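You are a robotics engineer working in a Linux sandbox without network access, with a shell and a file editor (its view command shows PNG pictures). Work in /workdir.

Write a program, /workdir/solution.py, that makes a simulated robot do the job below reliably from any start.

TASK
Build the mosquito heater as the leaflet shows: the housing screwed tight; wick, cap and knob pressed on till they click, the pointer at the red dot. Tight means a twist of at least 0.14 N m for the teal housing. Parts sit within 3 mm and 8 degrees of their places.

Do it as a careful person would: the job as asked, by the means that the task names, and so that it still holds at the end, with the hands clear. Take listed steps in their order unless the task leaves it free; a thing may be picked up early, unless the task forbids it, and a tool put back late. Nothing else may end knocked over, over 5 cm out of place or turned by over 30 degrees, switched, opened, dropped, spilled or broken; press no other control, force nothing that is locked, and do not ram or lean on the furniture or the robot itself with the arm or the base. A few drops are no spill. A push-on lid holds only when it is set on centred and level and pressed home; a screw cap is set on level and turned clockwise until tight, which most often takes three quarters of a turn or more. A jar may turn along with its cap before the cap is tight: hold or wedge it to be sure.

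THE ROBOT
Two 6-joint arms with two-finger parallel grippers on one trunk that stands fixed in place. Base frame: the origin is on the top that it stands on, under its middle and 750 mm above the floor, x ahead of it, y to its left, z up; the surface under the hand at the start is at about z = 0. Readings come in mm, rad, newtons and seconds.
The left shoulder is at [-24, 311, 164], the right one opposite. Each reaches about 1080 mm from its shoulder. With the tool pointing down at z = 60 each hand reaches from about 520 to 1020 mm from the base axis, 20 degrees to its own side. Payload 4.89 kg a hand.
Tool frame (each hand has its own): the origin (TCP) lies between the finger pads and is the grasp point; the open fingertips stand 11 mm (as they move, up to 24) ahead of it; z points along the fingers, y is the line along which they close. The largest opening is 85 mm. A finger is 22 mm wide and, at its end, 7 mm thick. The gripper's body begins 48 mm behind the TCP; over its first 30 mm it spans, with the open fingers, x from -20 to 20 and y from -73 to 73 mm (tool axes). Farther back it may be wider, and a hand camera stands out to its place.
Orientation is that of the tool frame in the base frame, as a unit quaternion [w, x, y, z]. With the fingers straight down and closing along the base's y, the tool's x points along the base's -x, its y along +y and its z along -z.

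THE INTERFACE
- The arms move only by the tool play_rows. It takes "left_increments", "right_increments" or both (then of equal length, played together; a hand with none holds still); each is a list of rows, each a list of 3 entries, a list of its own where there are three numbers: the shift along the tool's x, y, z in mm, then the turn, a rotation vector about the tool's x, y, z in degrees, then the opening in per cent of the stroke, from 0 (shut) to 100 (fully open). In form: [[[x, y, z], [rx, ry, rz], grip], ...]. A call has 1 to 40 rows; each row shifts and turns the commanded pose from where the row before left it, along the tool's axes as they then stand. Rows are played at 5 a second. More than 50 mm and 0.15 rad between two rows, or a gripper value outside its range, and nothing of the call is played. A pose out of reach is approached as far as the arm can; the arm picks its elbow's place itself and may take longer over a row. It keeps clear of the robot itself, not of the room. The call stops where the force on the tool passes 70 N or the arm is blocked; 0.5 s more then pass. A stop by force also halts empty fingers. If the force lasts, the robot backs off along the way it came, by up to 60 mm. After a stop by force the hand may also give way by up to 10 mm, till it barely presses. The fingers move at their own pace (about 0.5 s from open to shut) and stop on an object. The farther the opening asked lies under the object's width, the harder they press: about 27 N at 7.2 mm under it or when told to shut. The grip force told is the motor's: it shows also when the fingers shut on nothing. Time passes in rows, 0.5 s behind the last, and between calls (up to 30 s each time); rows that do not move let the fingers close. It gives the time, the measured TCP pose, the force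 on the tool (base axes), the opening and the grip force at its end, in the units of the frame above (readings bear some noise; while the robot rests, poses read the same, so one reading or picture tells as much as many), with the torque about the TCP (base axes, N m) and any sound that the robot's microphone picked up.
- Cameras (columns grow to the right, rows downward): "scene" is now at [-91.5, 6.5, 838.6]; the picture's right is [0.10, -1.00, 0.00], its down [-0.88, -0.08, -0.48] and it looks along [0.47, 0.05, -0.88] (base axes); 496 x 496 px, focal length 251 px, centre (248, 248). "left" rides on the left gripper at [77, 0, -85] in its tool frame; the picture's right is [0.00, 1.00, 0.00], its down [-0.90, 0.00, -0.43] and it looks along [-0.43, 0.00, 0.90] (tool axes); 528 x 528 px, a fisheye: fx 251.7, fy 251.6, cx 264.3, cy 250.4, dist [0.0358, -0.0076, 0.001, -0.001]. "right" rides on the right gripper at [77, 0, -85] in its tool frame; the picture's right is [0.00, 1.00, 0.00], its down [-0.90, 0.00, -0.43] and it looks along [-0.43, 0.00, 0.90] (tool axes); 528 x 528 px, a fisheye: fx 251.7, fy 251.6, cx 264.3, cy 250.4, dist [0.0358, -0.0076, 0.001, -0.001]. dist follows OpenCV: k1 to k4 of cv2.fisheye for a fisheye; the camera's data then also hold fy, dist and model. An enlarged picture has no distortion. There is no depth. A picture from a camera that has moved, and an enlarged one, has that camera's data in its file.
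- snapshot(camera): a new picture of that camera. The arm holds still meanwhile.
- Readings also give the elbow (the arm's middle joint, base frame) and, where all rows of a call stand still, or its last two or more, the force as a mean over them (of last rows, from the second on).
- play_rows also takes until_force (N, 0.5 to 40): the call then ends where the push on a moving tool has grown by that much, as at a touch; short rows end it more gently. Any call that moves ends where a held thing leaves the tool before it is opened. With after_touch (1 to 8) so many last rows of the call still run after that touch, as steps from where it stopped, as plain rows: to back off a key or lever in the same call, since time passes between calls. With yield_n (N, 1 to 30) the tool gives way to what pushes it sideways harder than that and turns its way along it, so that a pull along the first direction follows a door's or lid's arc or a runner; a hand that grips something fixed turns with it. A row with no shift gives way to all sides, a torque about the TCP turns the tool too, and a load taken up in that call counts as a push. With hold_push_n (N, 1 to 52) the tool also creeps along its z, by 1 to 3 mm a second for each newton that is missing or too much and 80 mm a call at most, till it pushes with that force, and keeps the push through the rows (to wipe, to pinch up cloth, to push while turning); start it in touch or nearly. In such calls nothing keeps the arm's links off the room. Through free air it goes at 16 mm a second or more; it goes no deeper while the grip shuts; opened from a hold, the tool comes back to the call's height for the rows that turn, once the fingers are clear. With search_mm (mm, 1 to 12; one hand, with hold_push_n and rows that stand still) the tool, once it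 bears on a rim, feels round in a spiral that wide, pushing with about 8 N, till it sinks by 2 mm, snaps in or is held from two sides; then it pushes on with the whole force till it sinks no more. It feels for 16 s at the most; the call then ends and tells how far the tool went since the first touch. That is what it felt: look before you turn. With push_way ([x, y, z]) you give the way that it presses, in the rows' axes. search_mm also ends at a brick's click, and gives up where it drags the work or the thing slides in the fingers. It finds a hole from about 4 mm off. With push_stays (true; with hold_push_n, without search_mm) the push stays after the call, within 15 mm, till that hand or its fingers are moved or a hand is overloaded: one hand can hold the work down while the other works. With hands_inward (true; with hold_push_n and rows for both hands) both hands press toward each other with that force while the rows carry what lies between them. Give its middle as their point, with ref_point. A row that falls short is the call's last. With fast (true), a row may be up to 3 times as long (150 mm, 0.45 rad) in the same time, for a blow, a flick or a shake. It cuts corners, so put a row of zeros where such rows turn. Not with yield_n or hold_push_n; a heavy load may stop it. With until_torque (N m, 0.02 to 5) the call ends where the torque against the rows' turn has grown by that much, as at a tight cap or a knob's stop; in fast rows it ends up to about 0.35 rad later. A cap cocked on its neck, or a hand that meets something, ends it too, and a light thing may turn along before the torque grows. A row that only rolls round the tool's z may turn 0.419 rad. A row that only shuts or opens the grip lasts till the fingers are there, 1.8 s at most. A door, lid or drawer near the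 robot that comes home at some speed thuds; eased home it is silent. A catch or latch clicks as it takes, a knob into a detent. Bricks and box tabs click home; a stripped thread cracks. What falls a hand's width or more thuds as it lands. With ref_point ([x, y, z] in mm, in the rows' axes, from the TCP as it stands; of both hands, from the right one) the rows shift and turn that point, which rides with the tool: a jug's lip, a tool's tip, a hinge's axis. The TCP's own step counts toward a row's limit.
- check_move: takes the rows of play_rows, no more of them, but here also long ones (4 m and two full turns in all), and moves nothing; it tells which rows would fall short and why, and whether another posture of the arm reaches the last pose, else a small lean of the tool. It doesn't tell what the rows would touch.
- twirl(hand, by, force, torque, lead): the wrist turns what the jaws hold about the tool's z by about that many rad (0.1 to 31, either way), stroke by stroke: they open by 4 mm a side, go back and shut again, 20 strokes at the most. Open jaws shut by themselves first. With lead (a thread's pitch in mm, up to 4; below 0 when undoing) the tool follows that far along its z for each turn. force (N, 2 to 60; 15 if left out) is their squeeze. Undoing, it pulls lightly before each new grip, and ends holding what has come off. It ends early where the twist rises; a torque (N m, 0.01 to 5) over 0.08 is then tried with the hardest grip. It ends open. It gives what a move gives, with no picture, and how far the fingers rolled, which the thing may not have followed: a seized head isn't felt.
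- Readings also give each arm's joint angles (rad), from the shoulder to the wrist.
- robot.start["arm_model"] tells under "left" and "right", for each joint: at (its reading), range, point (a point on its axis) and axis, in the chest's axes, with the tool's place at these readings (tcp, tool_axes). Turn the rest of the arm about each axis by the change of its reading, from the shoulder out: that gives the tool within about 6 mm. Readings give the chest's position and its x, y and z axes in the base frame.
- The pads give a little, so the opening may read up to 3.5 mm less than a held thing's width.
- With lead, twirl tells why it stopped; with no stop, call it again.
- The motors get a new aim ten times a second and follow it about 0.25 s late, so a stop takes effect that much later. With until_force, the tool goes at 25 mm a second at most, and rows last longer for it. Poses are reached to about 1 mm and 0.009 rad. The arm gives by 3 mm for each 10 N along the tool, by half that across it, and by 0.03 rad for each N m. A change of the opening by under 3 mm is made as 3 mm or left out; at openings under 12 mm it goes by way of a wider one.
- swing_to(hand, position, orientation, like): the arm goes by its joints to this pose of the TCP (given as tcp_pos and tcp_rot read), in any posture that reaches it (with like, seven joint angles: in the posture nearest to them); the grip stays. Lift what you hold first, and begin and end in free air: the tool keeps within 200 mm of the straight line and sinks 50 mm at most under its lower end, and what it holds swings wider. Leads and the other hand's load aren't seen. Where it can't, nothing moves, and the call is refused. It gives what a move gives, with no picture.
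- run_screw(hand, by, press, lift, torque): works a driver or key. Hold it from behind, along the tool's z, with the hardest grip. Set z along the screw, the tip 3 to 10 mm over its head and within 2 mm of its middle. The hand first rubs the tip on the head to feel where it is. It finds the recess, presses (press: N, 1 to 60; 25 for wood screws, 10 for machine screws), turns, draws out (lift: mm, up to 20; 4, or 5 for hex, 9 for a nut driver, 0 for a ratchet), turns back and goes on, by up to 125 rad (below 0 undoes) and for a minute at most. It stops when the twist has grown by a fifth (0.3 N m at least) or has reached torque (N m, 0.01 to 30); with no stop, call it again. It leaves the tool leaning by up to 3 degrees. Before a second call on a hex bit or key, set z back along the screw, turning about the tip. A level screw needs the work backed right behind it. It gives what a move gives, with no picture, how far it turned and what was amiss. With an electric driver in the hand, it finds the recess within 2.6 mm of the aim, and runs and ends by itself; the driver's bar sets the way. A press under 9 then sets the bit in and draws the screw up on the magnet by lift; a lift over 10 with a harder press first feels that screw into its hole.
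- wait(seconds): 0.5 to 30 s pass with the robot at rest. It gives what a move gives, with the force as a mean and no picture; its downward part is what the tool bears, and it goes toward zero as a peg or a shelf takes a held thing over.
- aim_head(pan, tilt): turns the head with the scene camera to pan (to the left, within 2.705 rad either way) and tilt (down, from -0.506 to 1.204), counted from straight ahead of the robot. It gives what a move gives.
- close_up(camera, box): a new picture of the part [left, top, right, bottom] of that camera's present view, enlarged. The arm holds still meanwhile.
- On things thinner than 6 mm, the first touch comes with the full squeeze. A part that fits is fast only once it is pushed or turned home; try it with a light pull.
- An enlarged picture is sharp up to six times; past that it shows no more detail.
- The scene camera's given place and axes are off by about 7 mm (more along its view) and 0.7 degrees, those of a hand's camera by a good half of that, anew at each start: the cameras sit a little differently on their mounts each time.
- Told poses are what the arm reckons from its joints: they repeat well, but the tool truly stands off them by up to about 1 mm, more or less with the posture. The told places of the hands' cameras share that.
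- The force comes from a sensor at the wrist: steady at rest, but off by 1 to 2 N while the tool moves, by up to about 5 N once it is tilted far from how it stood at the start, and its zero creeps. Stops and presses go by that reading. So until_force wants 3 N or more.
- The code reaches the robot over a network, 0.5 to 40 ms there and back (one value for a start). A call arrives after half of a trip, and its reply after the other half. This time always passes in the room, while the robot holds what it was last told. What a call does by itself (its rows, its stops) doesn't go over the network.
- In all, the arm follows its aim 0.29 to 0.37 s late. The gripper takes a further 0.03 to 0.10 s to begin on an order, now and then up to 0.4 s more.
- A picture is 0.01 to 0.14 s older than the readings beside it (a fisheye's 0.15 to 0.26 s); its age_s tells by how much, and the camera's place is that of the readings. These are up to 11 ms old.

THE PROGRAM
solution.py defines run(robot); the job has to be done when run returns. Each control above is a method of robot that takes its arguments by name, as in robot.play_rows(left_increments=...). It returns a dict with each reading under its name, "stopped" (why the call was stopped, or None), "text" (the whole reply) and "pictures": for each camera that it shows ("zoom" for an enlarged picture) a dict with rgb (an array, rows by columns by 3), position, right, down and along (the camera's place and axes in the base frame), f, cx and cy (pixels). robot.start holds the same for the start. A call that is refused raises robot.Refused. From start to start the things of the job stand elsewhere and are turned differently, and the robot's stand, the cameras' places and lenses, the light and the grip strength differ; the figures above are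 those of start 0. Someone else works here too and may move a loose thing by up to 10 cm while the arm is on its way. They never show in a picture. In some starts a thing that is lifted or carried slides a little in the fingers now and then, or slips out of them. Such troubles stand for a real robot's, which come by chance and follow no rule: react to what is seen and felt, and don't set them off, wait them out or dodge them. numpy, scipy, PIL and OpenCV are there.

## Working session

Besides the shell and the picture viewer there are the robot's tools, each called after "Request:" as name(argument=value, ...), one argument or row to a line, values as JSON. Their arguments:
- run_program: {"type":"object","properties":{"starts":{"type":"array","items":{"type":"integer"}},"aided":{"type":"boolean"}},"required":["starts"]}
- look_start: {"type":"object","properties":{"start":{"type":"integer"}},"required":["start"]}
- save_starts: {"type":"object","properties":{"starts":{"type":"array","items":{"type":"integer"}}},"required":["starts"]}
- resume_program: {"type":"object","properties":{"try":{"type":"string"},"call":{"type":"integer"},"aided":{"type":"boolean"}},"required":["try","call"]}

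Start 0 reads:
clock: 0.0
left_tcp_pos: [470.2, -64.5, 259.0]
left_tcp_rot: [0.0, 0.0, 1.0, 0.0]
left_ft_force: [0.0, 0.0, 0.0]
left_ft_torque: [0.0, 0.0, 0.0]
left_grip_width: 85.3
left_finger_force: 0.1
left_joint angles: [0.656, 0.321, 0.0, 1.419, 1.74, 1.571, 0.654]
left_elbow: [162.1, 332.8, 567.1]
right_tcp_pos: [260.9, -651.9, 263.8]
right_tcp_rot: [0.0, -0.001, 1.0, 0.001]
right_ft_force: [0.0, 0.0, 0.0]
right_ft_torque: [0.0, 0.0, 0.0]
right_grip_width: 85.3
right_finger_force: 0.0
right_joint angles: [-1.309, -0.531, 0.0, 2.164, 1.632, 1.571, -1.311]
right_elbow: [10.9, -209.8, 531.0]
chest position: [-0.1, 0.0, 164.0]
chest axes: [[1.0, 0.0004, 0.0], [-0.0004, 1.0, 0.0], [0.0, 0.0, 1.0]]
head pan, tilt: [0.094, 1.073]
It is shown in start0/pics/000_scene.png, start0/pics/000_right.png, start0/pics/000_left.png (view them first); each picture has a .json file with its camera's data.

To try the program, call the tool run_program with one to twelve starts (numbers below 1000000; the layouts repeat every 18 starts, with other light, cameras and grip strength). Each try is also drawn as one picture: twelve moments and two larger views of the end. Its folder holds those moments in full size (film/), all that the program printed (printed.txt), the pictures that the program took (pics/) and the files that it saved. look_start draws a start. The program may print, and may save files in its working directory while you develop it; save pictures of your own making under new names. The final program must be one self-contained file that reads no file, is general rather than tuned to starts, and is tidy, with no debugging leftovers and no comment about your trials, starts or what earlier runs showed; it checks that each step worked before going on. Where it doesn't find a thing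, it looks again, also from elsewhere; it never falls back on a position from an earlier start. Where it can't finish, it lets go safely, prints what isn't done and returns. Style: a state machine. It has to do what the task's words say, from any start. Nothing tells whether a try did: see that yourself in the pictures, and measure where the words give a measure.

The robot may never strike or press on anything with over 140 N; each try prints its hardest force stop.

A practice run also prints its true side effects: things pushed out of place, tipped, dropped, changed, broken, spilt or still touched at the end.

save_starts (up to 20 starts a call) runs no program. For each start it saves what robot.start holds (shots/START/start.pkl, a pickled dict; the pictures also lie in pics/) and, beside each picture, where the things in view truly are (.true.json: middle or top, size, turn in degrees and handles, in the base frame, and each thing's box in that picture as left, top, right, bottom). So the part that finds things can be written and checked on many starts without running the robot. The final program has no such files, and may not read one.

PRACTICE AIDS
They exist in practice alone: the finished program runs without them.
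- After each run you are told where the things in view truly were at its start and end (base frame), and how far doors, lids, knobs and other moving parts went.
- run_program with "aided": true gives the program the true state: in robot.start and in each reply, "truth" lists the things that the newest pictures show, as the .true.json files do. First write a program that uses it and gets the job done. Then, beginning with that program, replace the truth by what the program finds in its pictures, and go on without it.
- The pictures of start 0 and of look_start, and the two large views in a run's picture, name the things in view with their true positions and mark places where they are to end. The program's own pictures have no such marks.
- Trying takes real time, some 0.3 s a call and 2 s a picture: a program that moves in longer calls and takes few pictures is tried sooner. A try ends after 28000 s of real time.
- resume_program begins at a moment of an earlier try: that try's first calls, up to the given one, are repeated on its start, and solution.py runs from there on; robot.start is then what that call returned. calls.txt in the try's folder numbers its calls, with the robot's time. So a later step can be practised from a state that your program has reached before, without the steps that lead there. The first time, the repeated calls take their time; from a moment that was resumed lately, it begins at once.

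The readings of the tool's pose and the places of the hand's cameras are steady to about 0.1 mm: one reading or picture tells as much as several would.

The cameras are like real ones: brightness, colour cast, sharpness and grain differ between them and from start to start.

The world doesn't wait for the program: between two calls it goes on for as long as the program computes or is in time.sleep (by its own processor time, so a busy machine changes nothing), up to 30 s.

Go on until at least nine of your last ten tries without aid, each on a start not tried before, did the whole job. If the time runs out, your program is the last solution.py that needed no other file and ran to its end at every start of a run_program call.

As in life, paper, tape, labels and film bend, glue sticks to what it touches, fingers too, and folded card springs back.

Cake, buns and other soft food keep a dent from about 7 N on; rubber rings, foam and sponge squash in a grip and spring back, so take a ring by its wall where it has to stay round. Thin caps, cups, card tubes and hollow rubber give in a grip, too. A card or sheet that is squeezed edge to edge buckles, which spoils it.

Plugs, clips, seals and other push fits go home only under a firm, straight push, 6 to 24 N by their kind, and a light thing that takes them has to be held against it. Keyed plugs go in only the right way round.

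```bash
cd /workdir; ls -laR . | head -50; cat start0/pics/*.json; nproc; free -g; python3 -V
```

```text
.:
total 16
drwxr-xr-x  4 agent agent 4096 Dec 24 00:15 .
drwxr-xr-x 22 root  root  4096 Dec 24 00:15 ..
drwxr-xr-x  2 agent agent 4096 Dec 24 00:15 pics
drwxr-xr-x  3 agent agent 4096 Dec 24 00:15 start0

./pics:
total 8
drwxr-xr-x 2 agent agent 4096 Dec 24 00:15 .
drwxr-xr-x 4 agent agent 4096 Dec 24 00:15 ..

./start0:
total 12
drwxr-xr-x 3 agent agent 4096 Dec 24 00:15 .
drwxr-xr-x 4 agent agent 4096 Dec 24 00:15 ..
drwxr-xr-x 2 agent agent 4096 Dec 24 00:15 pics

./start0/pics:
total 1064
drwxr-xr-x 2 agent agent   4096 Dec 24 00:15 .
drwxr-xr-x 3 agent agent   4096 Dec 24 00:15 ..
-rw-r--r-- 1 agent agent    267 Jan  1  1970 000_left.json
-rw-r--r-- 1 agent agent 362058 Jan  1  1970 000_left.png
-rw-r--r-- 1 agent agent    268 Jan  1  1970 000_right.json
-rw-r--r-- 1 agent agent 371971 Jan  1  1970 000_right.png
-rw-r--r-- 1 agent agent    192 Jan  1  1970 000_scene.json
-rw-r--r-- 1 agent agent 329664 Jan  1  1970 000_scene.png
{"position": [392.9, -63.7, 343.4], "right": [-0.0009, 1.0, 0.0002], "down": [0.9029, 0.0007, 0.4297], "along": [0.4297, 0.0006, -0.9029], "f": 251.7, "cx": 264.3, "cy": 250.4, "fy": 251.6, "dist": [0.0358, -0.0076, 0.001, -0.001], "model": "fisheye", "age_s": 0.237}{"position": [185.0, -651.2, 348.7], "right": [-0.0024, 1.0, 0.0018], "down": [0.9028, 0.0014, 0.4302], "along": [0.4302, 0.0027, -0.9028], "f": 251.7, "cx": 264.3, "cy": 250.4, "fy": 251.6, "dist": [0.0358, -0.0076, 0.001, -0.001], "model": "fisheye", "age_s": 0.185}{"position": [-91.5, 6.5, 838.6], "right": [0.095, -0.9955, 0.0], "down": [-0.8751, -0.0835, -0.4766], "along": [0.4745, 0.0453, -0.8791], "f": 251.2, "cx": 248.0, "cy": 248.0, "age_s": 0.037}2
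               total        used        free      shared  buff/cache   available
Mem:               3           0           3           0           0           3
Swap:              0           0           0
Python 3.13.15
```

View /workdir/start0/pics/000_scene.png

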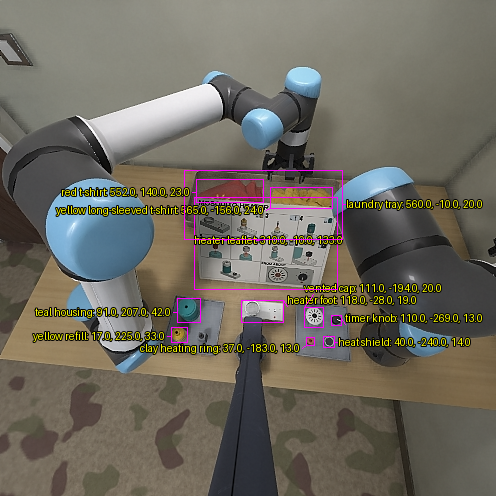

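View /workdir/start0/pics/000_right.png

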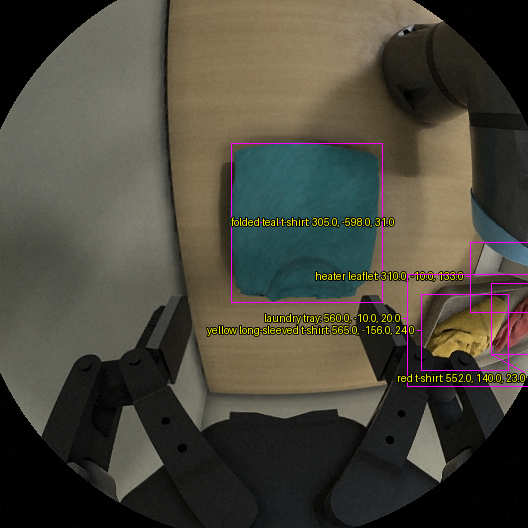

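View /workdir/start0/pics/000_left.png

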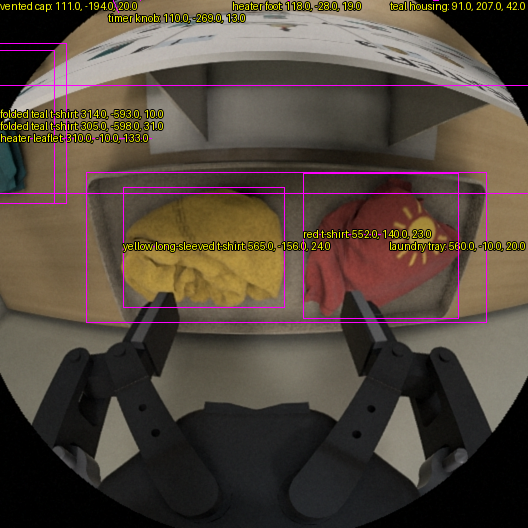

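Request:
save_starts(
  starts=[0,1,2,3,4,5,6,7,8,9,10,11,12,13,14,15,16,17],
)

```text
shots/0: start.pkl, pics/000_scene.true.json, pics/000_right.true.json, pics/000_left.true.json
shots/1: start.pkl, pics/000_scene.true.json, pics/000_right.true.json, pics/000_left.true.json
shots/2: start.pkl, pics/000_scene.true.json, pics/000_right.true.json, pics/000_left.true.json
shots/3: start.pkl, pics/000_scene.true.json, pics/000_right.true.json, pics/000_left.true.json
shots/4: start.pkl, pics/000_scene.true.json, pics/000_right.true.json, pics/000_left.true.json
shots/5: start.pkl, pics/000_scene.true.json, pics/000_right.true.json, pics/000_left.true.json
shots/6: start.pkl, pics/000_scene.true.json, pics/000_right.true.json, pics/000_left.true.json
shots/7: start.pkl, pics/000_scene.true.json, pics/000_right.true.json, pics/000_left.true.json
shots/8: start.pkl, pics/000_scene.true.json, pics/000_right.true.json, pics/000_left.true.json
shots/9: start.pkl, pics/000_scene.true.json, pics/000_right.true.json, pics/000_left.true.json
shots/10: start.pkl, pics/000_scene.true.json, pics/000_right.true.json, pics/000_left.true.json
shots/11: start.pkl, pics/000_scene.true.json, pics/000_right.true.json, pics/000_left.true.json
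shots/12: start.pkl, pics/000_scene.true.json, pics/000_right.true.json, pics/000_left.true.json
shots/13: start.pkl, pics/000_scene.true.json, pics/000_right.true.json, pics/000_left.true.json
shots/14: start.pkl, pics/000_scene.true.json, pics/000_right.true.json, pics/000_left.true.json
shots/15: start.pkl, pics/000_scene.true.json, pics/000_right.true.json, pics/000_left.true.json
shots/16: start.pkl, pics/000_scene.true.json, pics/000_right.true.json, pics/000_left.true.json
shots/17: start.pkl, pics/000_scene.true.json, pics/000_right.true.json, pics/000_left.true.json
```

```bash
cd /workdir; ls shots/0 shots/0/pics; cat shots/0/pics/000_scene.true.json; python3 -c "
import pickle,pprint
d=pickle.load(open('shots/0/start.pkl','rb'))
for k,v in d.items():
    if k=='pictures':
        for c,p in v.items(): print(c,{a:(b if a!='rgb' else b.shape) for a,b in p.items()})
    else: print(k, v)
"; pip list 2>/dev/null
```

```text
shots/0:
pics
start.pkl

shots/0/pics:
000_left.json
000_left.png
000_left.true.json
000_right.json
000_right.png
000_right.true.json
000_scene.json
000_scene.png
000_scene.true.json
{"time_s": 0.0, "things": [{"name": "heater foot", "centre": [118.0, -28.0, 19.0], "size": [136.0, 60.0, 37.0], "yaw": -90.0, "tilt": 0, "foot_top_z": [0.0, 37.0], "box": [241, 300, 283, 322]}, {"name": "yellow refill", "centre": [17.0, 225.0, 33.0], "size": [40.0, 40.0, 56.0], "yaw": -92.0, "tilt": 0, "foot_top_z": [5.0, 61.0], "box": [171, 327, 187, 342]}, {"name": "clay heating ring", "centre": [37.0, -183.0, 13.0], "size": [22.0, 22.0, 16.0], "yaw": -91.0, "tilt": 0, "foot_top_z": [5.0, 21.0], "box": [306, 337, 314, 345]}, {"name": "heat shield", "centre": [40.0, -240.0, 14.0], "size": [30.0, 30.0, 18.0], "yaw": -176.0, "tilt": 0, "foot_top_z": [5.0, 23.0], "box":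 [323, 336, 334, 347]}, {"name": "teal housing", "centre": [91.0, 207.0, 42.0], "size": [58.0, 58.0, 74.0], "yaw": -92.0, "tilt": 0, "foot_top_z": [5.0, 80.0], "box": [177, 298, 200, 322]}, {"name": "vented cap", "centre": [111.0, -194.0, 20.0], "size": [58.0, 58.0, 30.0], "yaw": -91.0, "tilt": 0, "foot_top_z": [5.0, 35.0], "box": [304, 307, 323, 327]}, {"name": "timer knob", "centre": [110.0, -269.0, 13.0], "size": [28.0, 28.0, 16.0], "yaw": -21.0, "tilt": 0, "foot_top_z": [5.0, 21.0], "box": [331, 315, 341, 325]}, {"name": "folded teal t-shirt", "centre": [305.0, -598.0, 31.0], "size": [215.0, 244.0, 21.0], "yaw": -89.0, "tilt": 0, "foot_top_z": [21.0, 41.0]}, {"name": "heater leaflet", "centre": [310.0, -10.0, 133.0], "size": [420.0, 193.0, 265.0], "yaw": -90.0, "tilt": 0, "foot_top_z": [0.0, 265.0], "box": [194, 197, 337, 289]}, {"name": "folded teal t-shirt", "centre": [314.0, -593.0, 10.0], "size": [215.0, 244.0, 21.0], "yaw": -91.0, "tilt": 0, "foot_top_z": [-2.0, 22.0]}, {"name": "yellow long-sleeved t-shirt", "centre": [565.0, -156.0, 24.0], "corners": [[476.0, -65.0, 12.0], [518.0, -271.0, 18.0], [660.0, -246.0, 11.0], [631.0, -41.0, 22.0]], "top_z": 61.0, "own_corners": [[627.0, -116.0, 9.0], [631.0, -156.0, 6.0], [601.0, -235.0, 8.0], [488.0, -148.0, 6.0]], "lies_open": 0.18, "neck": [589.0, -238.0, 6.0], "box": [270, 187, 332, 208]}, {"name": "laundry tray", "centre": [560.0, -10.0, 20.0], "size": [620.0, 275.0, 40.0], "yaw": -90.0, "tilt": 0, "foot_top_z": [0.0, 40.0], "box": [184, 170, 342, 239]}, {"name": "red t-shirt", "centre": [552.0, 140.0, 23.0], "corners": [[440.0, 139.0, 10.0], [531.0, 13.0, 13.0], [676.0, 50.0, 21.0], [570.0, 274.0, 16.0]], "top_z": 53.0, "own_corners": [[636.0, 108.0, 7.0], [553.0, 95.0, 26.0], [521.0, 188.0, 6.0], [629.0, 24.0,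 6.0]], "lies_open": 0.25, "neck": [461.0, 146.0, 8.0], "box": [196, 179, 263, 202]}]}stopped None
text clock: 0.0
left_tcp_pos: [470.2, -64.5, 259.0]
left_tcp_rot: [0.0, 0.0, 1.0, 0.0]
left_ft_force: [0.0, 0.0, 0.0]
left_ft_torque: [0.0, 0.0, 0.0]
left_grip_width: 85.3
left_finger_force: 0.1
left_joint angles: [0.656, 0.321, 0.0, 1.419, 1.74, 1.571, 0.654]
left_elbow: [162.1, 332.8, 567.1]
right_tcp_pos: [260.9, -651.9, 263.8]
right_tcp_rot: [0.0, -0.001, 1.0, 0.001]
right_ft_force: [0.0, 0.0, 0.0]
right_ft_torque: [0.0, 0.0, 0.0]
right_grip_width: 85.3
right_finger_force: 0.0
right_joint angles: [-1.309, -0.531, 0.0, 2.164, 1.632, 1.571, -1.311]
right_elbow: [10.9, -209.8, 531.0]
chest position: [-0.1, 0.0, 164.0]
chest axes: [[1.0, 0.0004, 0.0], [-0.0004, 1.0, 0.0], [0.0, 0.0, 1.0]]
head pan, tilt: [0.094, 1.073]
clock 0.0
left_tcp_pos [470.2, -64.5, 259.0]
left_tcp_rot [0.0, 0.0, 1.0, 0.0]
left_ft_force [0.0, 0.0, 0.0]
left_ft_torque [0.0, 0.0, 0.0]
left_grip_width 85.3
left_finger_force 0.1
left_joint angles [0.656, 0.321, 0.0, 1.419, 1.74, 1.571, 0.654]
left_elbow [162.1, 332.8, 567.1]
right_tcp_pos [260.9, -651.9, 263.8]
right_tcp_rot [0.0, -0.001, 1.0, 0.001]
right_ft_force [0.0, 0.0, 0.0]
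right_ft_torque [0.0, 0.0, 0.0]
right_grip_width 85.3
right_finger_force 0.0
right_joint angles [-1.309, -0.531, 0.0, 2.164, 1.632, 1.571, -1.311]
right_elbow [10.9, -209.8, 531.0]
chest position [-0.1, 0.0, 164.0]
chest axes [[1.0, 0.0004, 0.0], [-0.0004, 1.0, 0.0], [0.0, 0.0, 1.0]]
head pan, tilt [0.094, 1.073]
scene {'position': array([-91.5,   6.5, 838.6]), 'right': array([ 0.095 , -0.9955,  0.    ]), 'down': array([-0.8751, -0.0835, -0.4766]), 'along': array([ 0.4745,  0.0453, -0.8791]), 'f': 251.2, 'cx': 248.0, 'cy': 248.0, 'age_s': 0.037, 'rgb': (496, 496, 3)}
right {'position': array([ 185. , -651.2,  348.7]), 'right': array([-0.0024,  1.    ,  0.0018]), 'down': array([0.9028, 0.0014, 0.4302]), 'along': array([ 0.4302,  0.0027, -0.9028]), 'f': 251.7, 'cx': 264.3, 'cy': 250.4, 'fy': 251.6, 'dist': array([ 0.0358, -0.0076,  0.001 , -0.001 ]), 'model': 'fisheye', 'age_s': 0.185, 'rgb': (528, 528, 3)}
left {'position': array([392.9, -63.7, 343.4]), 'right': array([-9.e-04,  1.e+00,  2.e-04]), 'down': array([9.029e-01, 7.000e-04, 4.297e-01]), 'along': array([ 4.297e-01,  6.000e-04, -9.029e-01]), 'f': 251.7, 'cx': 264.3, 'cy': 250.4, 'fy': 251.6, 'dist': array([ 0.0358, -0.0076,  0.001 , -0.001 ]), 'model': 'fisheye', 'age_s': 0.237, 'rgb': (528, 528, 3)}
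arm_model {'left': {'at': [0.65537, 0.32114, 0.0, 1.4193, 1.74009, 1.5701, 0.65432], 'range': [[-2.96706, 2.96706], [-1.65806, 1.95477], [0.0, 0.0], [0.03491, 2.86234], [-1.15192, 4.76475], [-2.96706, 2.96706], [-3.05433, 3.05433]], 'point': [[60.0, 420.0, 0.0], [-24.1, 310.6, 0.0], [-24.1, 310.6, 0.0], [162.1, 332.7, 403.3], [468.4, 97.2, 337.1], [391.0, -3.5, 337.1], [470.2, -64.5, 237.1]], 'axis': [[0.0, 0.0, -1.0], [0.6095, 0.7928, 0.0], [0.0, 0.0, 0.0], [0.6095, 0.7928, 0.0], [-0.6095, -0.7928, 0.0], [0.7928, -0.6095, -0.0005], [0.0008, 0.0003, 1.0]], 'slides': [False, False, False, False, False, False, False], 'tcp': [470.1, -64.5, 95.0], 'tool_axes': [[-1.0, 0.0011, 0.0008], [0.0011, 1.0, -0.0003], [-0.0008, -0.0003, -1.0]]}, 'right': {'at': [-1.3097, -0.53058, 0.0, 2.16368, 1.63171, 1.57062, -1.31039], 'range': [[-2.96706, 2.96706], [-1.65806, 1.95477], [0.0, 0.0], [0.03491, 2.86234], [-1.15192, 4.76475], [-2.96706, 2.96706], [-3.05433, 3.05433]], 'point': [[60.0, -420.0, 0.0], [193.3, -384.4, 0.0], [193.3, -384.4, 0.0], [11.2, -210.4, 366.6], [112.2, -588.4, 342.2], [234.9, -555.6, 342.2], [260.7, -652.1, 242.1]], 'axis': [[0.0, 0.0, 1.0], [0.9661, 0.2582, 0.0], [0.0, 0.0, 0.0], [0.9661, 0.2582, 0.0], [-0.9661, -0.2582, 0.0], [-0.2582, 0.9661, 0.0014], [-0.0002, 0.0014, -1.0]], 'slides': [False, False, False, False, False, False, False], 'tcp': [260.7, -651.9, 100.0], 'tool_axes': [[-1.0, -0.0006, 0.0002], [-0.0006, 1.0, 0.0014], [-0.0002, 0.0014, -1.0]]}}
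```

```bash
cd /workdir; python3 -c "
from PIL import Image
W=Image.new('RGB',(496*4,496*3))
for i in range(12):
    W.paste(Image.open(f'shots/{i}/pics/000_scene.png'),(496*(i%4),496*(i//4)))
W.save('pics/all.png')
"
```

```text
(no output)
```

View /workdir/pics/all.png

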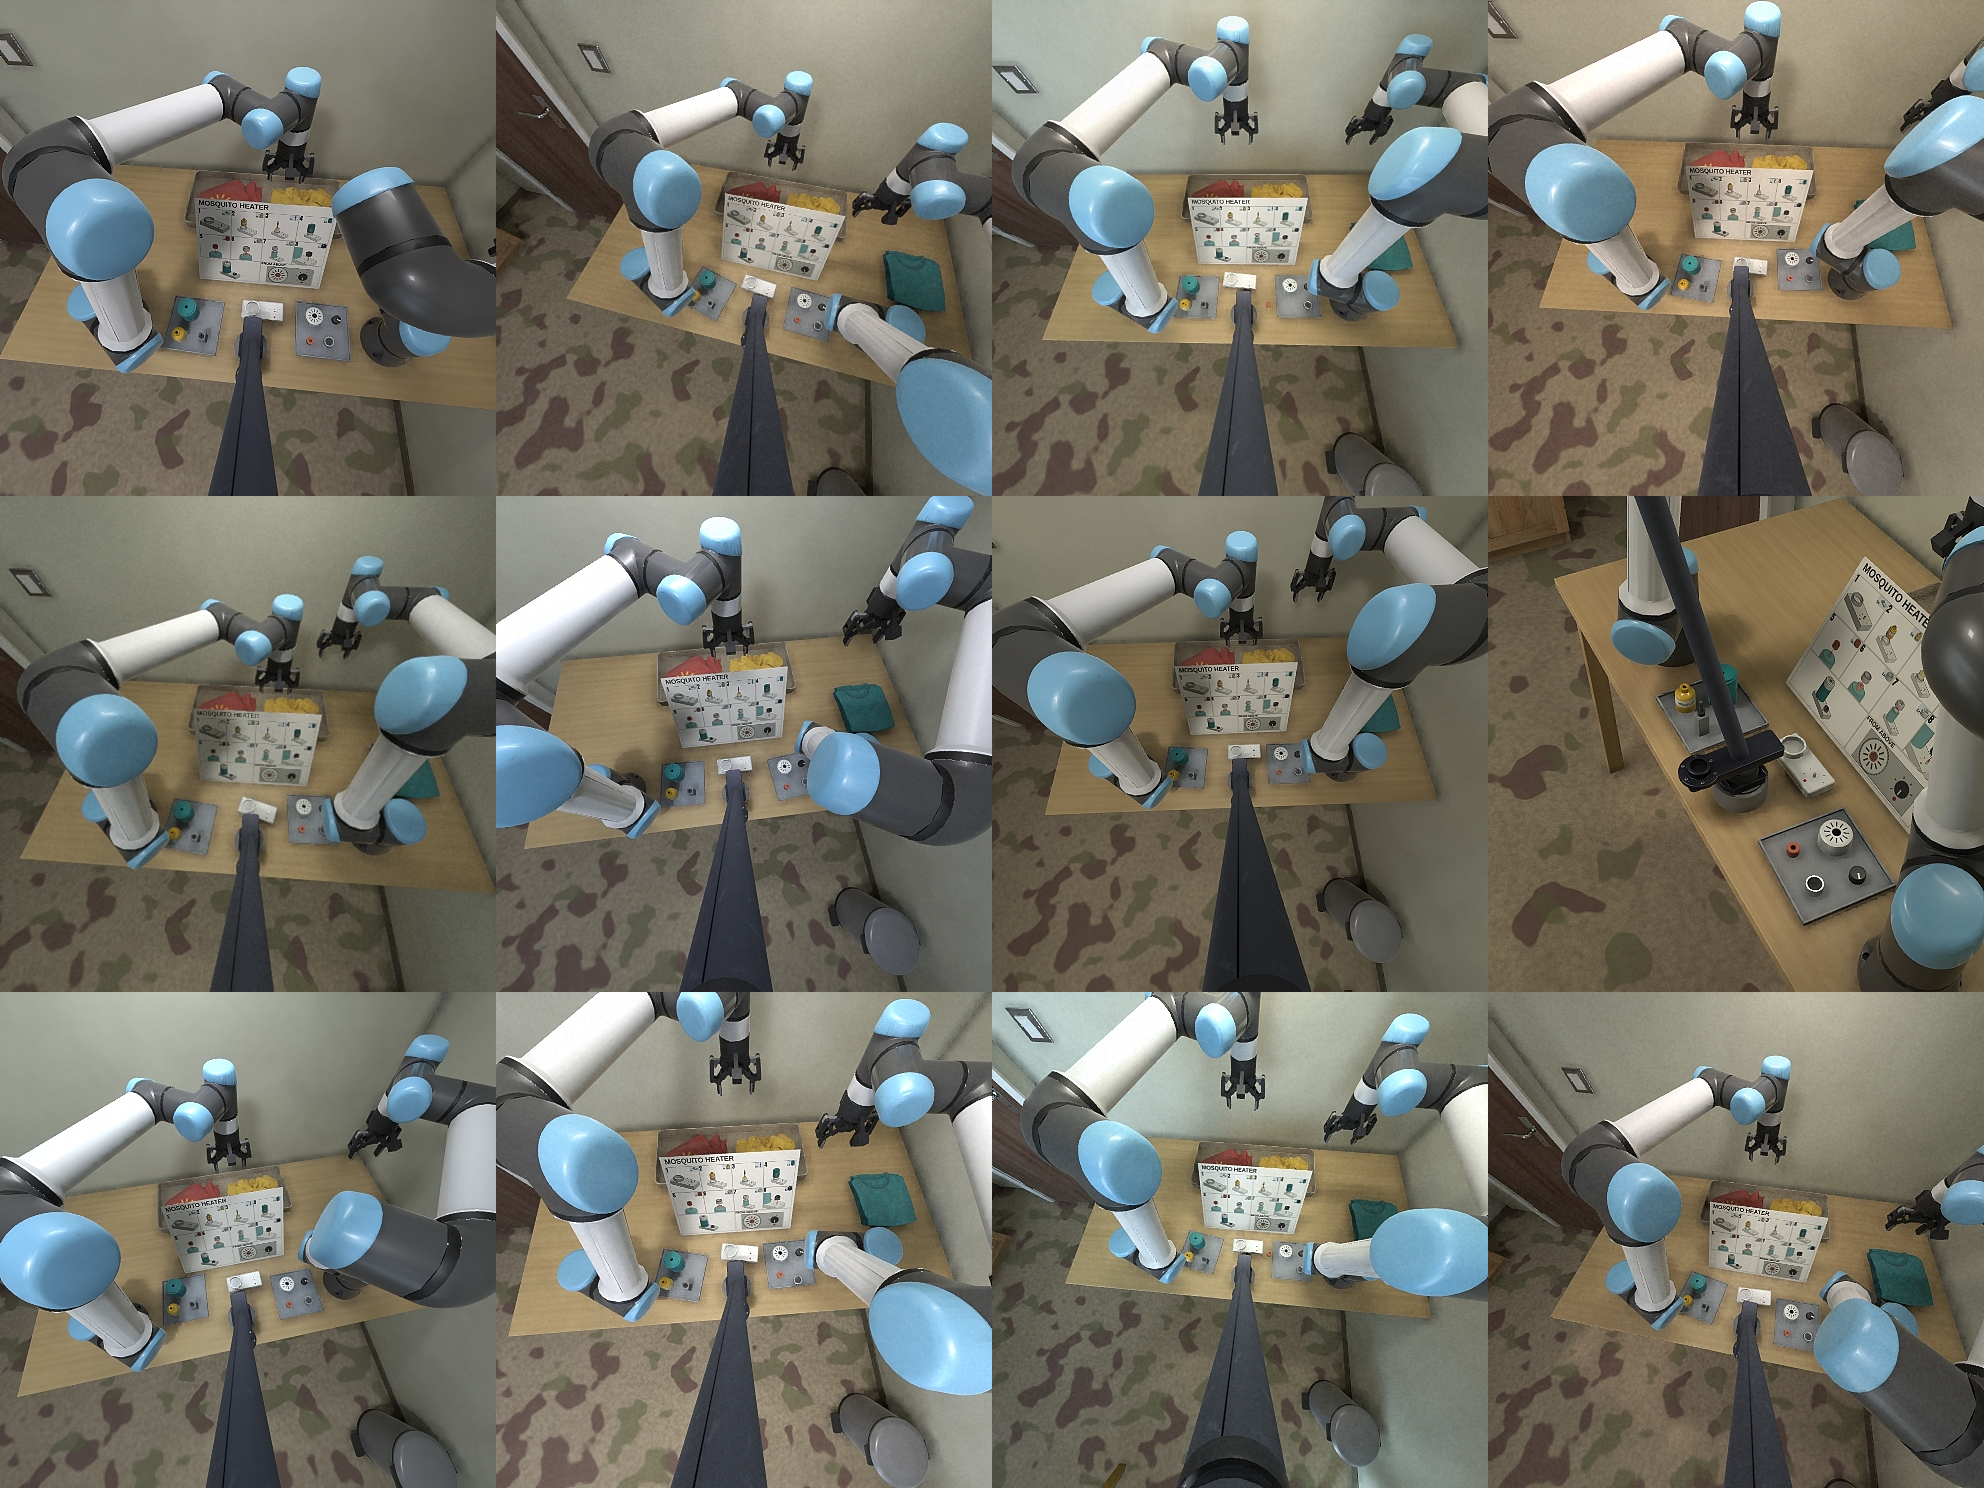

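```bash
cd /workdir; cat > tab.py <<'E'
import pickle,json,numpy as np,sys
np.set_printoptions(precision=2,suppress=True)
for i in map(int,sys.argv[1:]):
    d=pickle.load(open(f'shots/{i}/start.pkl','rb'))
    p=d['pictures']['scene']
    print('==',i,'cam',p['position'],p['along'],p['f'],p['rgb'].shape,'head',d.get('head pan, tilt'),'chest',d['chest position'],d['chest axes'][0], list(d['pictures']))
    print('  L',d['left_tcp_pos'],d['left_tcp_rot'],'R',d['right_tcp_pos'],d['right_tcp_rot'], d['arm_model']['left']['point'][0],d['arm_model']['right']['point'][0])
    th={}
    for c in ['scene','left','right']:
        try:
            for t in json.load(open(f'shots/{i}/pics/000_{c}.true.json'))['things']:
                th[t['name']]=t
        except Exception as e: print(e)
    print('   ','; '.join(f"{n.split()[-1]} {[int(x) for x in t['centre'][:2]]} {t.get('yaw'):.0f}" for n,t in sorted(th.items()) if 'shirt' not in n and 'laundry' not in n))
E
python3 tab.py $(seq 0 17)
cat > solution.py <<'E'
def run(robot):
    print([m for m in dir(robot) if not m.startswith('_')])
    for box in ([190,195,270,275],[260,195,340,275],[190,215,270,295],[255,215,335,295],[155,285,235,365],[225,275,305,355],[285,290,365,370]):
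        r=robot.close_up(camera='scene',box=box)
        print(r['text'],{k:v for k,v in r['pictures']['zoom'].items() if k!='rgb'},r['pictures']['zoom']['rgb'].shape)
E
```

```text
== 0 cam [-91.5   6.5 838.6] [ 0.47  0.05 -0.88] 251.2 (496, 496, 3) head [0.094, 1.073] chest [-0.1, 0.0, 164.0] [1.0, 0.0004, 0.0] ['scene', 'right', 'left']
  L [470.2, -64.5, 259.0] [0.0, 0.0, 1.0, 0.0] R [260.9, -651.9, 263.8] [0.0, -0.001, 1.0, 0.001] [60.0, 420.0, 0.0] [60.0, -420.0, 0.0]
    ring [37, -183] -91; shield [40, -240] -176; foot [118, -28] -90; leaflet [310, -10] -90; housing [91, 207] -92; knob [110, -269] -21; cap [111, -194] -91; refill [17, 225] -92
== 1 cam [-95.9  15.2 830.9] [ 0.41  0.1  -0.91] 207.3 (496, 496, 3) head [0.234, 1.134] chest [0.0, -0.1, 164.1] [1.0, 0.0004, 0.0] ['scene', 'right', 'left']
  L [560.4, 25.4, 252.4] [0.0, -0.001, 1.0, 0.0] R [373.1, -292.1, 277.4] [0.0, -0.002, 1.0, 0.0] [60.0, 420.0, 0.0] [60.0, -420.0, 0.0]
    ring [37, -157] -93; shield [33, -232] -93; foot [130, 13] -96; leaflet [310, -10] -90; tray [75, -199] -93; housing [99, 218] -104; knob [108, -246] -23; cap [111, -171] -93; refill [30, 251] -104
== 2 cam [-95.3   0.7 835. ] [ 0.43  0.   -0.9 ] 203.1 (496, 496, 3) head [0.01, 1.127] chest [-0.1, -0.2, 164.1] [1.0, 0.0, 0.0] ['scene', 'right', 'left']
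  L [560.2, 28.9, 339.0] [0.0, 0.0, 1.0, 0.0] R [631.1, -452.8, 279.6] [0.0, 0.002, 1.0, -0.001] [60.0, 420.0, 0.0] [60.0, -420.0, 0.0]
    shield [42, -251] -90; foot [137, 17] -96; leaflet [310, -10] -90; housing [109, 210] -92; knob [117, -260] -20; cap [117, -185] -90; refill [34, 227] -92
== 3 cam [-105.6    2.2  827.6] [ 0.31  0.01 -0.95] 208.1 (496, 496, 3) head [0.04, 1.253] chest [-0.0, 0.1, 163.8] [1.0, 0.0004, 0.0] ['scene', 'right', 'left']
  L [474.3, -18.9, 293.7] [0.001, 0.0, 1.0, -0.001] R [529.3, -573.2, 288.4] [0.0, 0.0, 1.0, 0.0] [60.0, 420.0, 0.0] [60.0, -420.0, 0.0]
    ring [56, -192] -89; shield [58, -267] -89; foot [98, -36] -95; leaflet [310, -10] -90; housing [82, 191] -97; knob [133, -275] -19; cap [131, -200] -89; refill [9, 215] -97
== 4 cam [-90.    4.3 839.9] [ 0.49  0.03 -0.87] 220.1 (496, 496, 3) head [0.061, 1.056] chest [0.0, -0.1, 164.0] [1.0, 0.0, 0.0] ['scene', 'right', 'left']
  L [470.7, -61.5, 256.2] [0.0, 0.0, 1.0, 0.0] R [652.9, -281.6, 271.1] [-0.001, 0.0, 1.0, 0.0] [60.0, 420.0, 0.0] [60.0, -420.0, 0.0]
    ring [52, -181] -88; foot [109, -23] -105; leaflet [309, -1] -90; housing [79, 234] -95; knob [129, -264] -18; cap [127, -189] -88; refill [6, 256] -95
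== 5 cam [-103.3   -6.4  827.3] [ 0.33 -0.04 -0.94] 213.7 (496, 496, 3) head [-0.11, 1.229] chest [-0.0, -0.1, 164.1] [1.0, 0.0004, 0.0] ['scene', 'right', 'left']
  L [386.1, -30.4, 327.5] [-0.001, 0.001, 1.0, 0.0] R [363.8, -427.0, 354.5] [0.0, 0.0, 1.0, 0.0] [60.0, 420.0, 0.0] [60.0, -420.0, 0.0]
    ring [5, -199] -83; shield [14, -274] -83; foot [113, -7] -89; leaflet [310, -10] -90; housing [102, 222] -92; knob [89, -275] -13; cap [81, -200] -83; wick [26, 164] -92; refill [28, 239] -92
== 6 cam [-105.4   -1.7  827.7] [ 0.31 -0.01 -0.95] 200.1 (496, 496, 3) head [-0.031, 1.251] chest [-0.0, -0.2, 164.1] [1.0, 0.0, 0.0] ['scene', 'right', 'left']
  L [474.3, -21.8, 245.4] [0.0, 0.0, 1.0, 0.0] R [652.6, -281.4, 271.6] [-0.001, 0.0, 1.0, 0.0] [60.0, 420.0, 0.0] [60.0, -420.0, 0.0]
    shield [31, -237] -91; foot [125, -22] -90; leaflet [309, -1] -90; housing [106, 241] -96; knob [106, -248] -21; cap [107, -173] -91; refill [33, 264] -96
== 7 cam [-357.6 -630.9  981.4] [ 0.3   0.57 -0.77] 681.4 (496, 496, 3) head None chest [-0.1, -0.1, 163.9] [1.0, 0.0004, 0.0] ['scene', 'right', 'left']
  L [387.0, -31.3, 344.7] [0.0, -0.001, 1.0, 0.0] R [439.9, -654.1, 262.7] [0.0, 0.0, 1.0, 0.0] [60.0, 420.0, 0.0] [60.0, -420.0, 0.0]
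    ring [16, -158] -94; shield [11, -233] -94; foot [125, -9] -89; leaflet [310, -10] -90; housing [75, 217] -90; knob [86, -248] -24; cap [91, -173] -94; wick [0, 157] -90; refill [0, 232] -90
== 8 cam [-95.  -12.5 836.3] [ 0.44 -0.08 -0.9 ] 207.0 (496, 496, 3) head [-0.19, 1.108] chest [-0.1, -0.2, 164.0] [1.0, 0.0004, 0.0] ['scene', 'right', 'left']
  L [472.0, -53.8, 292.0] [0.001, 0.0, 1.0, 0.0] R [400.3, -508.8, 322.5] [0.0, 0.0, 1.0, 0.0] [60.0, 420.0, 0.0] [60.0, -420.0, 0.0]
    ring [10, -184] -90; shield [10, -259] -90; foot [130, -32] -89; leaflet [310, -10] -90; housing [148, 227] -90; knob [85, -269] -20; cap [85, -194] -90; refill [73, 243] -90
== 9 cam [-103.6   -4.6  829. ] [ 0.34 -0.03 -0.94] 226.9 (496, 496, 3) head [-0.08, 1.227] chest [-0.0, -0.1, 164.0] [1.0, 0.0004, 0.0] ['scene', 'right', 'left']
  L [559.4, -39.3, 310.8] [0.0, 0.0, 1.0, 0.0] R [354.1, -316.0, 297.7] [0.0, 0.0, 1.0, 0.0] [60.0, 420.0, 0.0] [60.0, -420.0, 0.0]
    ring [35, -156] -88; shield [11, -216] -12; foot [126, -18] -100; leaflet [310, -10] -90; tray [76, -195] -88; housing [102, 212] -103; knob [113, -239] -18; cap [110, -164] -88; refill [33, 243] -103
== 10 cam [-105.9    5.6  827.6] [ 0.31  0.03 -0.95] 187.7 (496, 496, 3) head [0.105, 1.251] chest [-0.2, -0.1, 163.9] [1.0, 0.0004, 0.0] ['scene', 'right', 'left']
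  L [558.2, 54.6, 347.6] [0.0, -0.001, 1.0, 0.0] R [473.0, -301.5, 310.9] [0.0, 0.0, 1.0, 0.0] [60.0, 420.0, 0.0] [60.0, -420.0, 0.0]
    ring [111, -109] 88; foot [136, -11] -90; leaflet [311, -8] -90; housing [132, 215] -100; knob [125, -255] -20; cap [125, -180] -90; refill [61, 242] -100
== 11 cam [-91.4  11.9 839.5] [ 0.48  0.08 -0.87] 201.2 (496, 496, 3) head [0.171, 1.061] chest [0.1, 0.1, 164.1] [1.0, 0.0004, 0.0] ['scene', 'right', 'left']
  L [560.9, 31.3, 316.6] [0.0, -0.002, 1.0, -0.001] R [342.1, -444.8, 290.4] [0.0, 0.0, 1.0, 0.0] [60.0, 420.0, 0.0] [60.0, -420.0, 0.0]
    ring [5, -151] -89; shield [6, -226] -89; foot [117, -13] -87; leaflet [310, -10] -90; housing [121, 214] -100; knob [81, -235] -19; cap [80, -160] -89; refill [50, 242] -100
== 12 cam [-97.8  -1.  833.1] [ 0.4  -0.01 -0.92] 217.9 (496, 496, 3) head [-0.016, 1.159] chest [0.1, 0.1, 164.1] [1.0, 0.0, 0.0] ['scene', 'right', 'left']
  L [561.2, 14.9, 250.3] [0.001, 0.0, 1.0, -0.001] R [522.4, -427.2, 354.3] [0.0, 0.0, 1.0, 0.0] [60.0, 420.0, 0.0] [60.0, -420.0, 0.0]
    shield [54, -223] -95; foot [121, 15] -90; leaflet [310, -10] -90; housing [103, 206] -89; knob [128, -239] -25; cap [135, -165] -95; refill [28, 221] -89
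== 13 cam [-101.4   -4.   830.5] [ 0.36 -0.02 -0.93] 228.7 (496, 496, 3) head [-0.068, 1.201] chest [0.0, -0.0, 164.1] [1.0, 0.0004, 0.0] ['scene', 'right', 'left']
  L [466.2, -89.6, 324.5] [0.0, -0.001, 1.0, 0.0] R [469.4, -494.1, 310.0] [0.0, 0.0, 1.0, 0.0] [60.0, 420.0, 0.0] [60.0, -420.0, 0.0]
    ring [33, -186] -87; shield [37, -261] -87; foot [102, 1] -85; leaflet [310, -10] -90; housing [81, 216] -91; knob [112, -267] -17; cap [108, -192] -87; refill [7, 233] -91
== 14 cam [-105.1    2.4  827.9] [ 0.32  0.01 -0.95] 253.1 (496, 496, 3) head [0.045, 1.246] chest [-0.0, 0.2, 163.9] [1.0, 0.0004, 0.0] ['scene', 'right', 'left']
  L [558.8, 48.7, 286.9] [0.0, -0.001, 1.0, 0.0] R [383.3, -280.8, 316.7] [0.001, -0.001, 1.0, 0.001] [60.0, 420.0, 0.0] [60.0, -420.0, 0.0]
    ring [0, -170] -92; shield [-3, -245] -92; foot [139, 17] -94; leaflet [309, -10] -90; housing [131, 244] -93; knob [72, -259] -22; cap [75, -184] -92; refill [57, 263] -93
== 15 cam [-546.8  453.2  406.4] [ 0.69 -0.65 -0.32] 536.8 (496, 496, 3) head None chest [0.1, 0.1, 164.1] [1.0, 0.0004, 0.0] ['scene', 'right', 'left']
  L [472.9, -47.1, 274.4] [0.0, -0.001, 1.0, 0.0] R [252.6, -646.2, 323.2] [0.0, 0.001, 1.0, 0.0] [60.0, 420.0, 0.0] [60.0, -420.0, 0.0]
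    ring [13, -197] -87; shield [18, -272] -87; foot [142, -22] -91; leaflet [310, -10] -90; housing [85, 204] -96; knob [93, -278] -17; cap [89, -203] -87; wick [4, 153] -96; refill [12, 227] -96
== 16 cam [-104.3   -3.5  828.5] [ 0.33 -0.02 -0.94] 204.1 (496, 496, 3) head [-0.061, 1.236] chest [-0.1, -0.0, 164.0] [1.0, 0.0004, 0.0] ['scene', 'right', 'left']
  L [560.7, -17.5, 326.7] [0.0, 0.0, 1.0, 0.0] R [483.5, -607.6, 353.7] [-0.001, -0.001, 1.0, 0.001] [60.0, 420.0, 0.0] [60.0, -420.0, 0.0]
    ring [13, -202] -87; shield [17, -277] -87; foot [106, -18] -90; leaflet [310, -10] -90; housing [143, 193] -90; knob [92, -283] -17; cap [88, -208] -87; refill [68, 207] -90
== 17 cam [-224.5  326.9  859.2] [ 0.36 -0.49 -0.79] 500.3 (496, 496, 3) head None chest [-0.0, 0.1, 164.0] [1.0, 0.0004, 0.0] ['scene', 'right', 'left']
  L [473.7, -37.4, 301.1] [0.0, 0.0, 1.0, 0.0] R [382.4, -486.2, 254.8] [0.0, 0.0, 1.0, 0.001] [60.0, 420.0, 0.0] [60.0, -420.0, 0.0]
    shield [39, -243] -92; foot [120, -37] -89; leaflet [310, -10] -90; housing [111, 191] -91; knob [113, -255] -22; cap [116, -180] -92; wick [35, 132] -91; refill [37, 207] -91
```

Request:
run_program(
  starts=[0],
)

```text
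start 0: the program ran to its end; ended at 0 s after 7 calls; force stops 0; side effects: none; picture: runs/002_start0/film.png
truly, at the start (base frame, mm): heater foot middle [118.0, -28.0, 19.0], turned -90.0 degrees; yellow refill middle [17.0, 225.0, 33.0], turned -92.0 degrees; clay heating ring middle [37.0, -183.0, 13.0], turned -91.0 degrees; heat shield middle [40.0, -240.0, 14.0], turned -176.0 degrees; teal housing middle [91.0, 207.0, 42.0], turned -92.0 degrees; vented cap middle [111.0, -194.0, 20.0], turned -91.0 degrees; timer knob middle [110.0, -269.0, 13.0], turned -21.0 degrees; folded teal t-shirt middle [305.0, -598.0, 31.0], turned -89.0 degrees; heater leaflet middle [310.0, -10.0, 133.0], turned -90.0 degrees; folded teal t-shirt middle [314.0, -593.0, 10.0], turned -91.0 degrees; yellow long-sleeved t-shirt middle [565.0, -156.0, 24.0], its own corners (two of the hem, then the upper outer ends) [[627.0, -116.0, 9.0], [631.0, -156.0, 6.0], [601.0, -235.0, 8.0], [488.0, -148.0, 6.0]], the middle of its top edge [589.0, -238.0, 6.0], 18% lying open; laundry tray middle [560.0, -10.0, 20.0], turned -90.0 degrees; red t-shirt middle [552.0, 140.0, 23.0], its own corners (two of the hem, then the upper outer ends) [[636.0, 108.0, 7.0], [553.0, 95.0, 26.0], [521.0, 188.0, 6.0], [629.0, 24.0, 6.0]], the middle of its top edge [461.0, 146.0, 8.0], 25% lying open
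truly, at the end (base frame, mm): heater foot middle [118.0, -28.0, 19.0], turned -90.0 degrees; yellow refill middle [17.0, 225.0, 33.0], turned -92.0 degrees; clay heating ring middle [37.0, -183.0, 13.0], turned -91.0 degrees; heat shield middle [40.0, -240.0, 14.0], turned -176.0 degrees; teal housing middle [91.0, 207.0, 42.0], turned -92.0 degrees; vented cap middle [111.0, -194.0, 20.0], turned -91.0 degrees; timer knob middle [110.0, -269.0, 13.0], turned -21.0 degrees; folded teal t-shirt middle [305.0, -598.0, 31.0], turned -89.0 degrees; heater leaflet middle [310.0, -10.0, 133.0], turned -90.0 degrees; folded teal t-shirt middle [314.0, -593.0, 10.0], turned -91.0 degrees; yellow long-sleeved t-shirt middle [565.0, -156.0, 24.0], its own corners (two of the hem, then the upper outer ends) [[627.0, -116.0, 9.0], [631.0, -156.0, 6.0], [601.0, -235.0, 8.0], [488.0, -148.0, 6.0]], the middle of its top edge [589.0, -238.0, 6.0], 18% lying open; laundry tray middle [560.0, -10.0, 20.0], turned -90.0 degrees; red t-shirt middle [552.0, 140.0, 23.0], its own corners (two of the hem, then the upper outer ends) [[636.0, 108.0, 7.0], [553.0, 95.0, 26.0], [521.0, 188.0, 6.0], [629.0, 24.0, 6.0]], the middle of its top edge [461.0, 146.0, 8.0], 25% lying open
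['Refused', 'start']
6.20 times; it has an f, cx and cy of its own {'position': array([-91.5,   6.5, 838.6]), 'right': array([ 0.0947, -0.9955,  0.    ]), 'down': array([-0.8752, -0.0832, -0.4766]), 'along': array([ 0.4745,  0.0451, -0.8791]), 'f': 1557.7, 'cx': 359.6, 'cy': 328.6, 'age_s': 0.03} (496, 496, 3)
6.20 times; it has an f, cx and cy of its own {'position': array([-91.5,   6.5, 838.6]), 'right': array([ 0.0947, -0.9955,  0.    ]), 'down': array([-0.8752, -0.0832, -0.4766]), 'along': array([ 0.4745,  0.0451, -0.8791]), 'f': 1557.7, 'cx': -74.4, 'cy': 328.6, 'age_s': 0.04} (496, 496, 3)
6.20 times; it has an f, cx and cy of its own {'position': array([-91.5,   6.5, 838.6]), 'right': array([ 0.0946, -0.9955,  0.    ]), 'down': array([-0.8752, -0.0832, -0.4766]), 'along': array([ 0.4745,  0.0451, -0.8791]), 'f': 1557.7, 'cx': 359.6, 'cy': 204.6, 'age_s': 0.016} (496, 496, 3)
6.20 times; it has an f, cx and cy of its own {'position': array([-91.5,   6.5, 838.6]), 'right': array([ 0.0946, -0.9955,  0.    ]), 'down': array([-0.8752, -0.0832, -0.4766]), 'along': array([ 0.4745,  0.0451, -0.8791]), 'f': 1557.7, 'cx': -43.4, 'cy': 204.6, 'age_s': 0.036} (496, 496, 3)
6.20 times; it has an f, cx and cy of its own {'position': array([-91.5,   6.5, 838.6]), 'right': array([ 0.0946, -0.9955,  0.    ]), 'down': array([-0.8752, -0.0832, -0.4766]), 'along': array([ 0.4745,  0.0451, -0.8791]), 'f': 1557.7, 'cx': 576.6, 'cy': -229.4, 'age_s': 0.046} (496, 496, 3)
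6.20 times; it has an f, cx and cy of its own {'position': array([-91.5,   6.5, 838.6]), 'right': array([ 0.0946, -0.9955,  0.    ]), 'down': array([-0.8752, -0.0832, -0.4766]), 'along': array([ 0.4745,  0.0451, -0.8791]), 'f': 1557.7, 'cx': 142.6, 'cy': -167.4, 'age_s': 0.023} (496, 496, 3)
6.20 times; it has an f, cx and cy of its own {'position': array([-91.5,   6.5, 838.6]), 'right': array([ 0.0946, -0.9955,  0.    ]), 'down': array([-0.8752, -0.0832, -0.4766]), 'along': array([ 0.4745,  0.0451, -0.8791]), 'f': 1557.7, 'cx': -229.4, 'cy': -260.4, 'age_s': 0.043} (496, 496, 3)
```

```bash
cd /workdir; ls -R runs/002_start0; cat > mos.py <<'E'
import sys
from PIL import Image
out=sys.argv[1]; n=int(sys.argv[2]); fs=sys.argv[3:]
ims=[Image.open(f).convert('RGB') for f in fs]
w=max(i.width for i in ims); h=max(i.height for i in ims)
W=Image.new('RGB',(w*n,h*((len(ims)+n-1)//n)))
for i,im in enumerate(ims): W.paste(im,(w*(i%n),h*(i//n)))
W.save(out)
E
python3 mos.py pics/m.png 2 $(ls runs/002_start0/pics/*zoom*.png | head -4);python3 mos.py pics/m2.png 3 $(ls runs/002_start0/pics/*zoom*.png | tail -3) shots/7/pics/000_scene.png shots/15/pics/000_scene.png shots/17/pics/000_scene.png; python3 -c "
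from PIL import Image
i=Image.open('pics/m.png');i.resize((1800,1800),Image.LANCZOS).save('pics/m.png')"
```

```text
runs/002_start0:
calls.txt
film
film.png
pics
printed.txt
solution.py

runs/002_start0/film:
00_0s.png
01_0s.png
02_0s.png
03_0s.png
04_0s.png
05_0s.png
06_0s.png
07_0s.png
08_0s.png
09_0s.png
10_0s.png
11_0s.png

runs/002_start0/pics:
000_left.json
000_left.png
000_right.json
000_right.png
000_scene.json
000_scene.png
001_zoom.json
001_zoom.png
002_zoom.json
002_zoom.png
003_zoom.json
003_zoom.png
004_zoom.json
004_zoom.png
005_zoom.json
005_zoom.png
006_zoom.json
006_zoom.png
007_zoom.json
007_zoom.png
```

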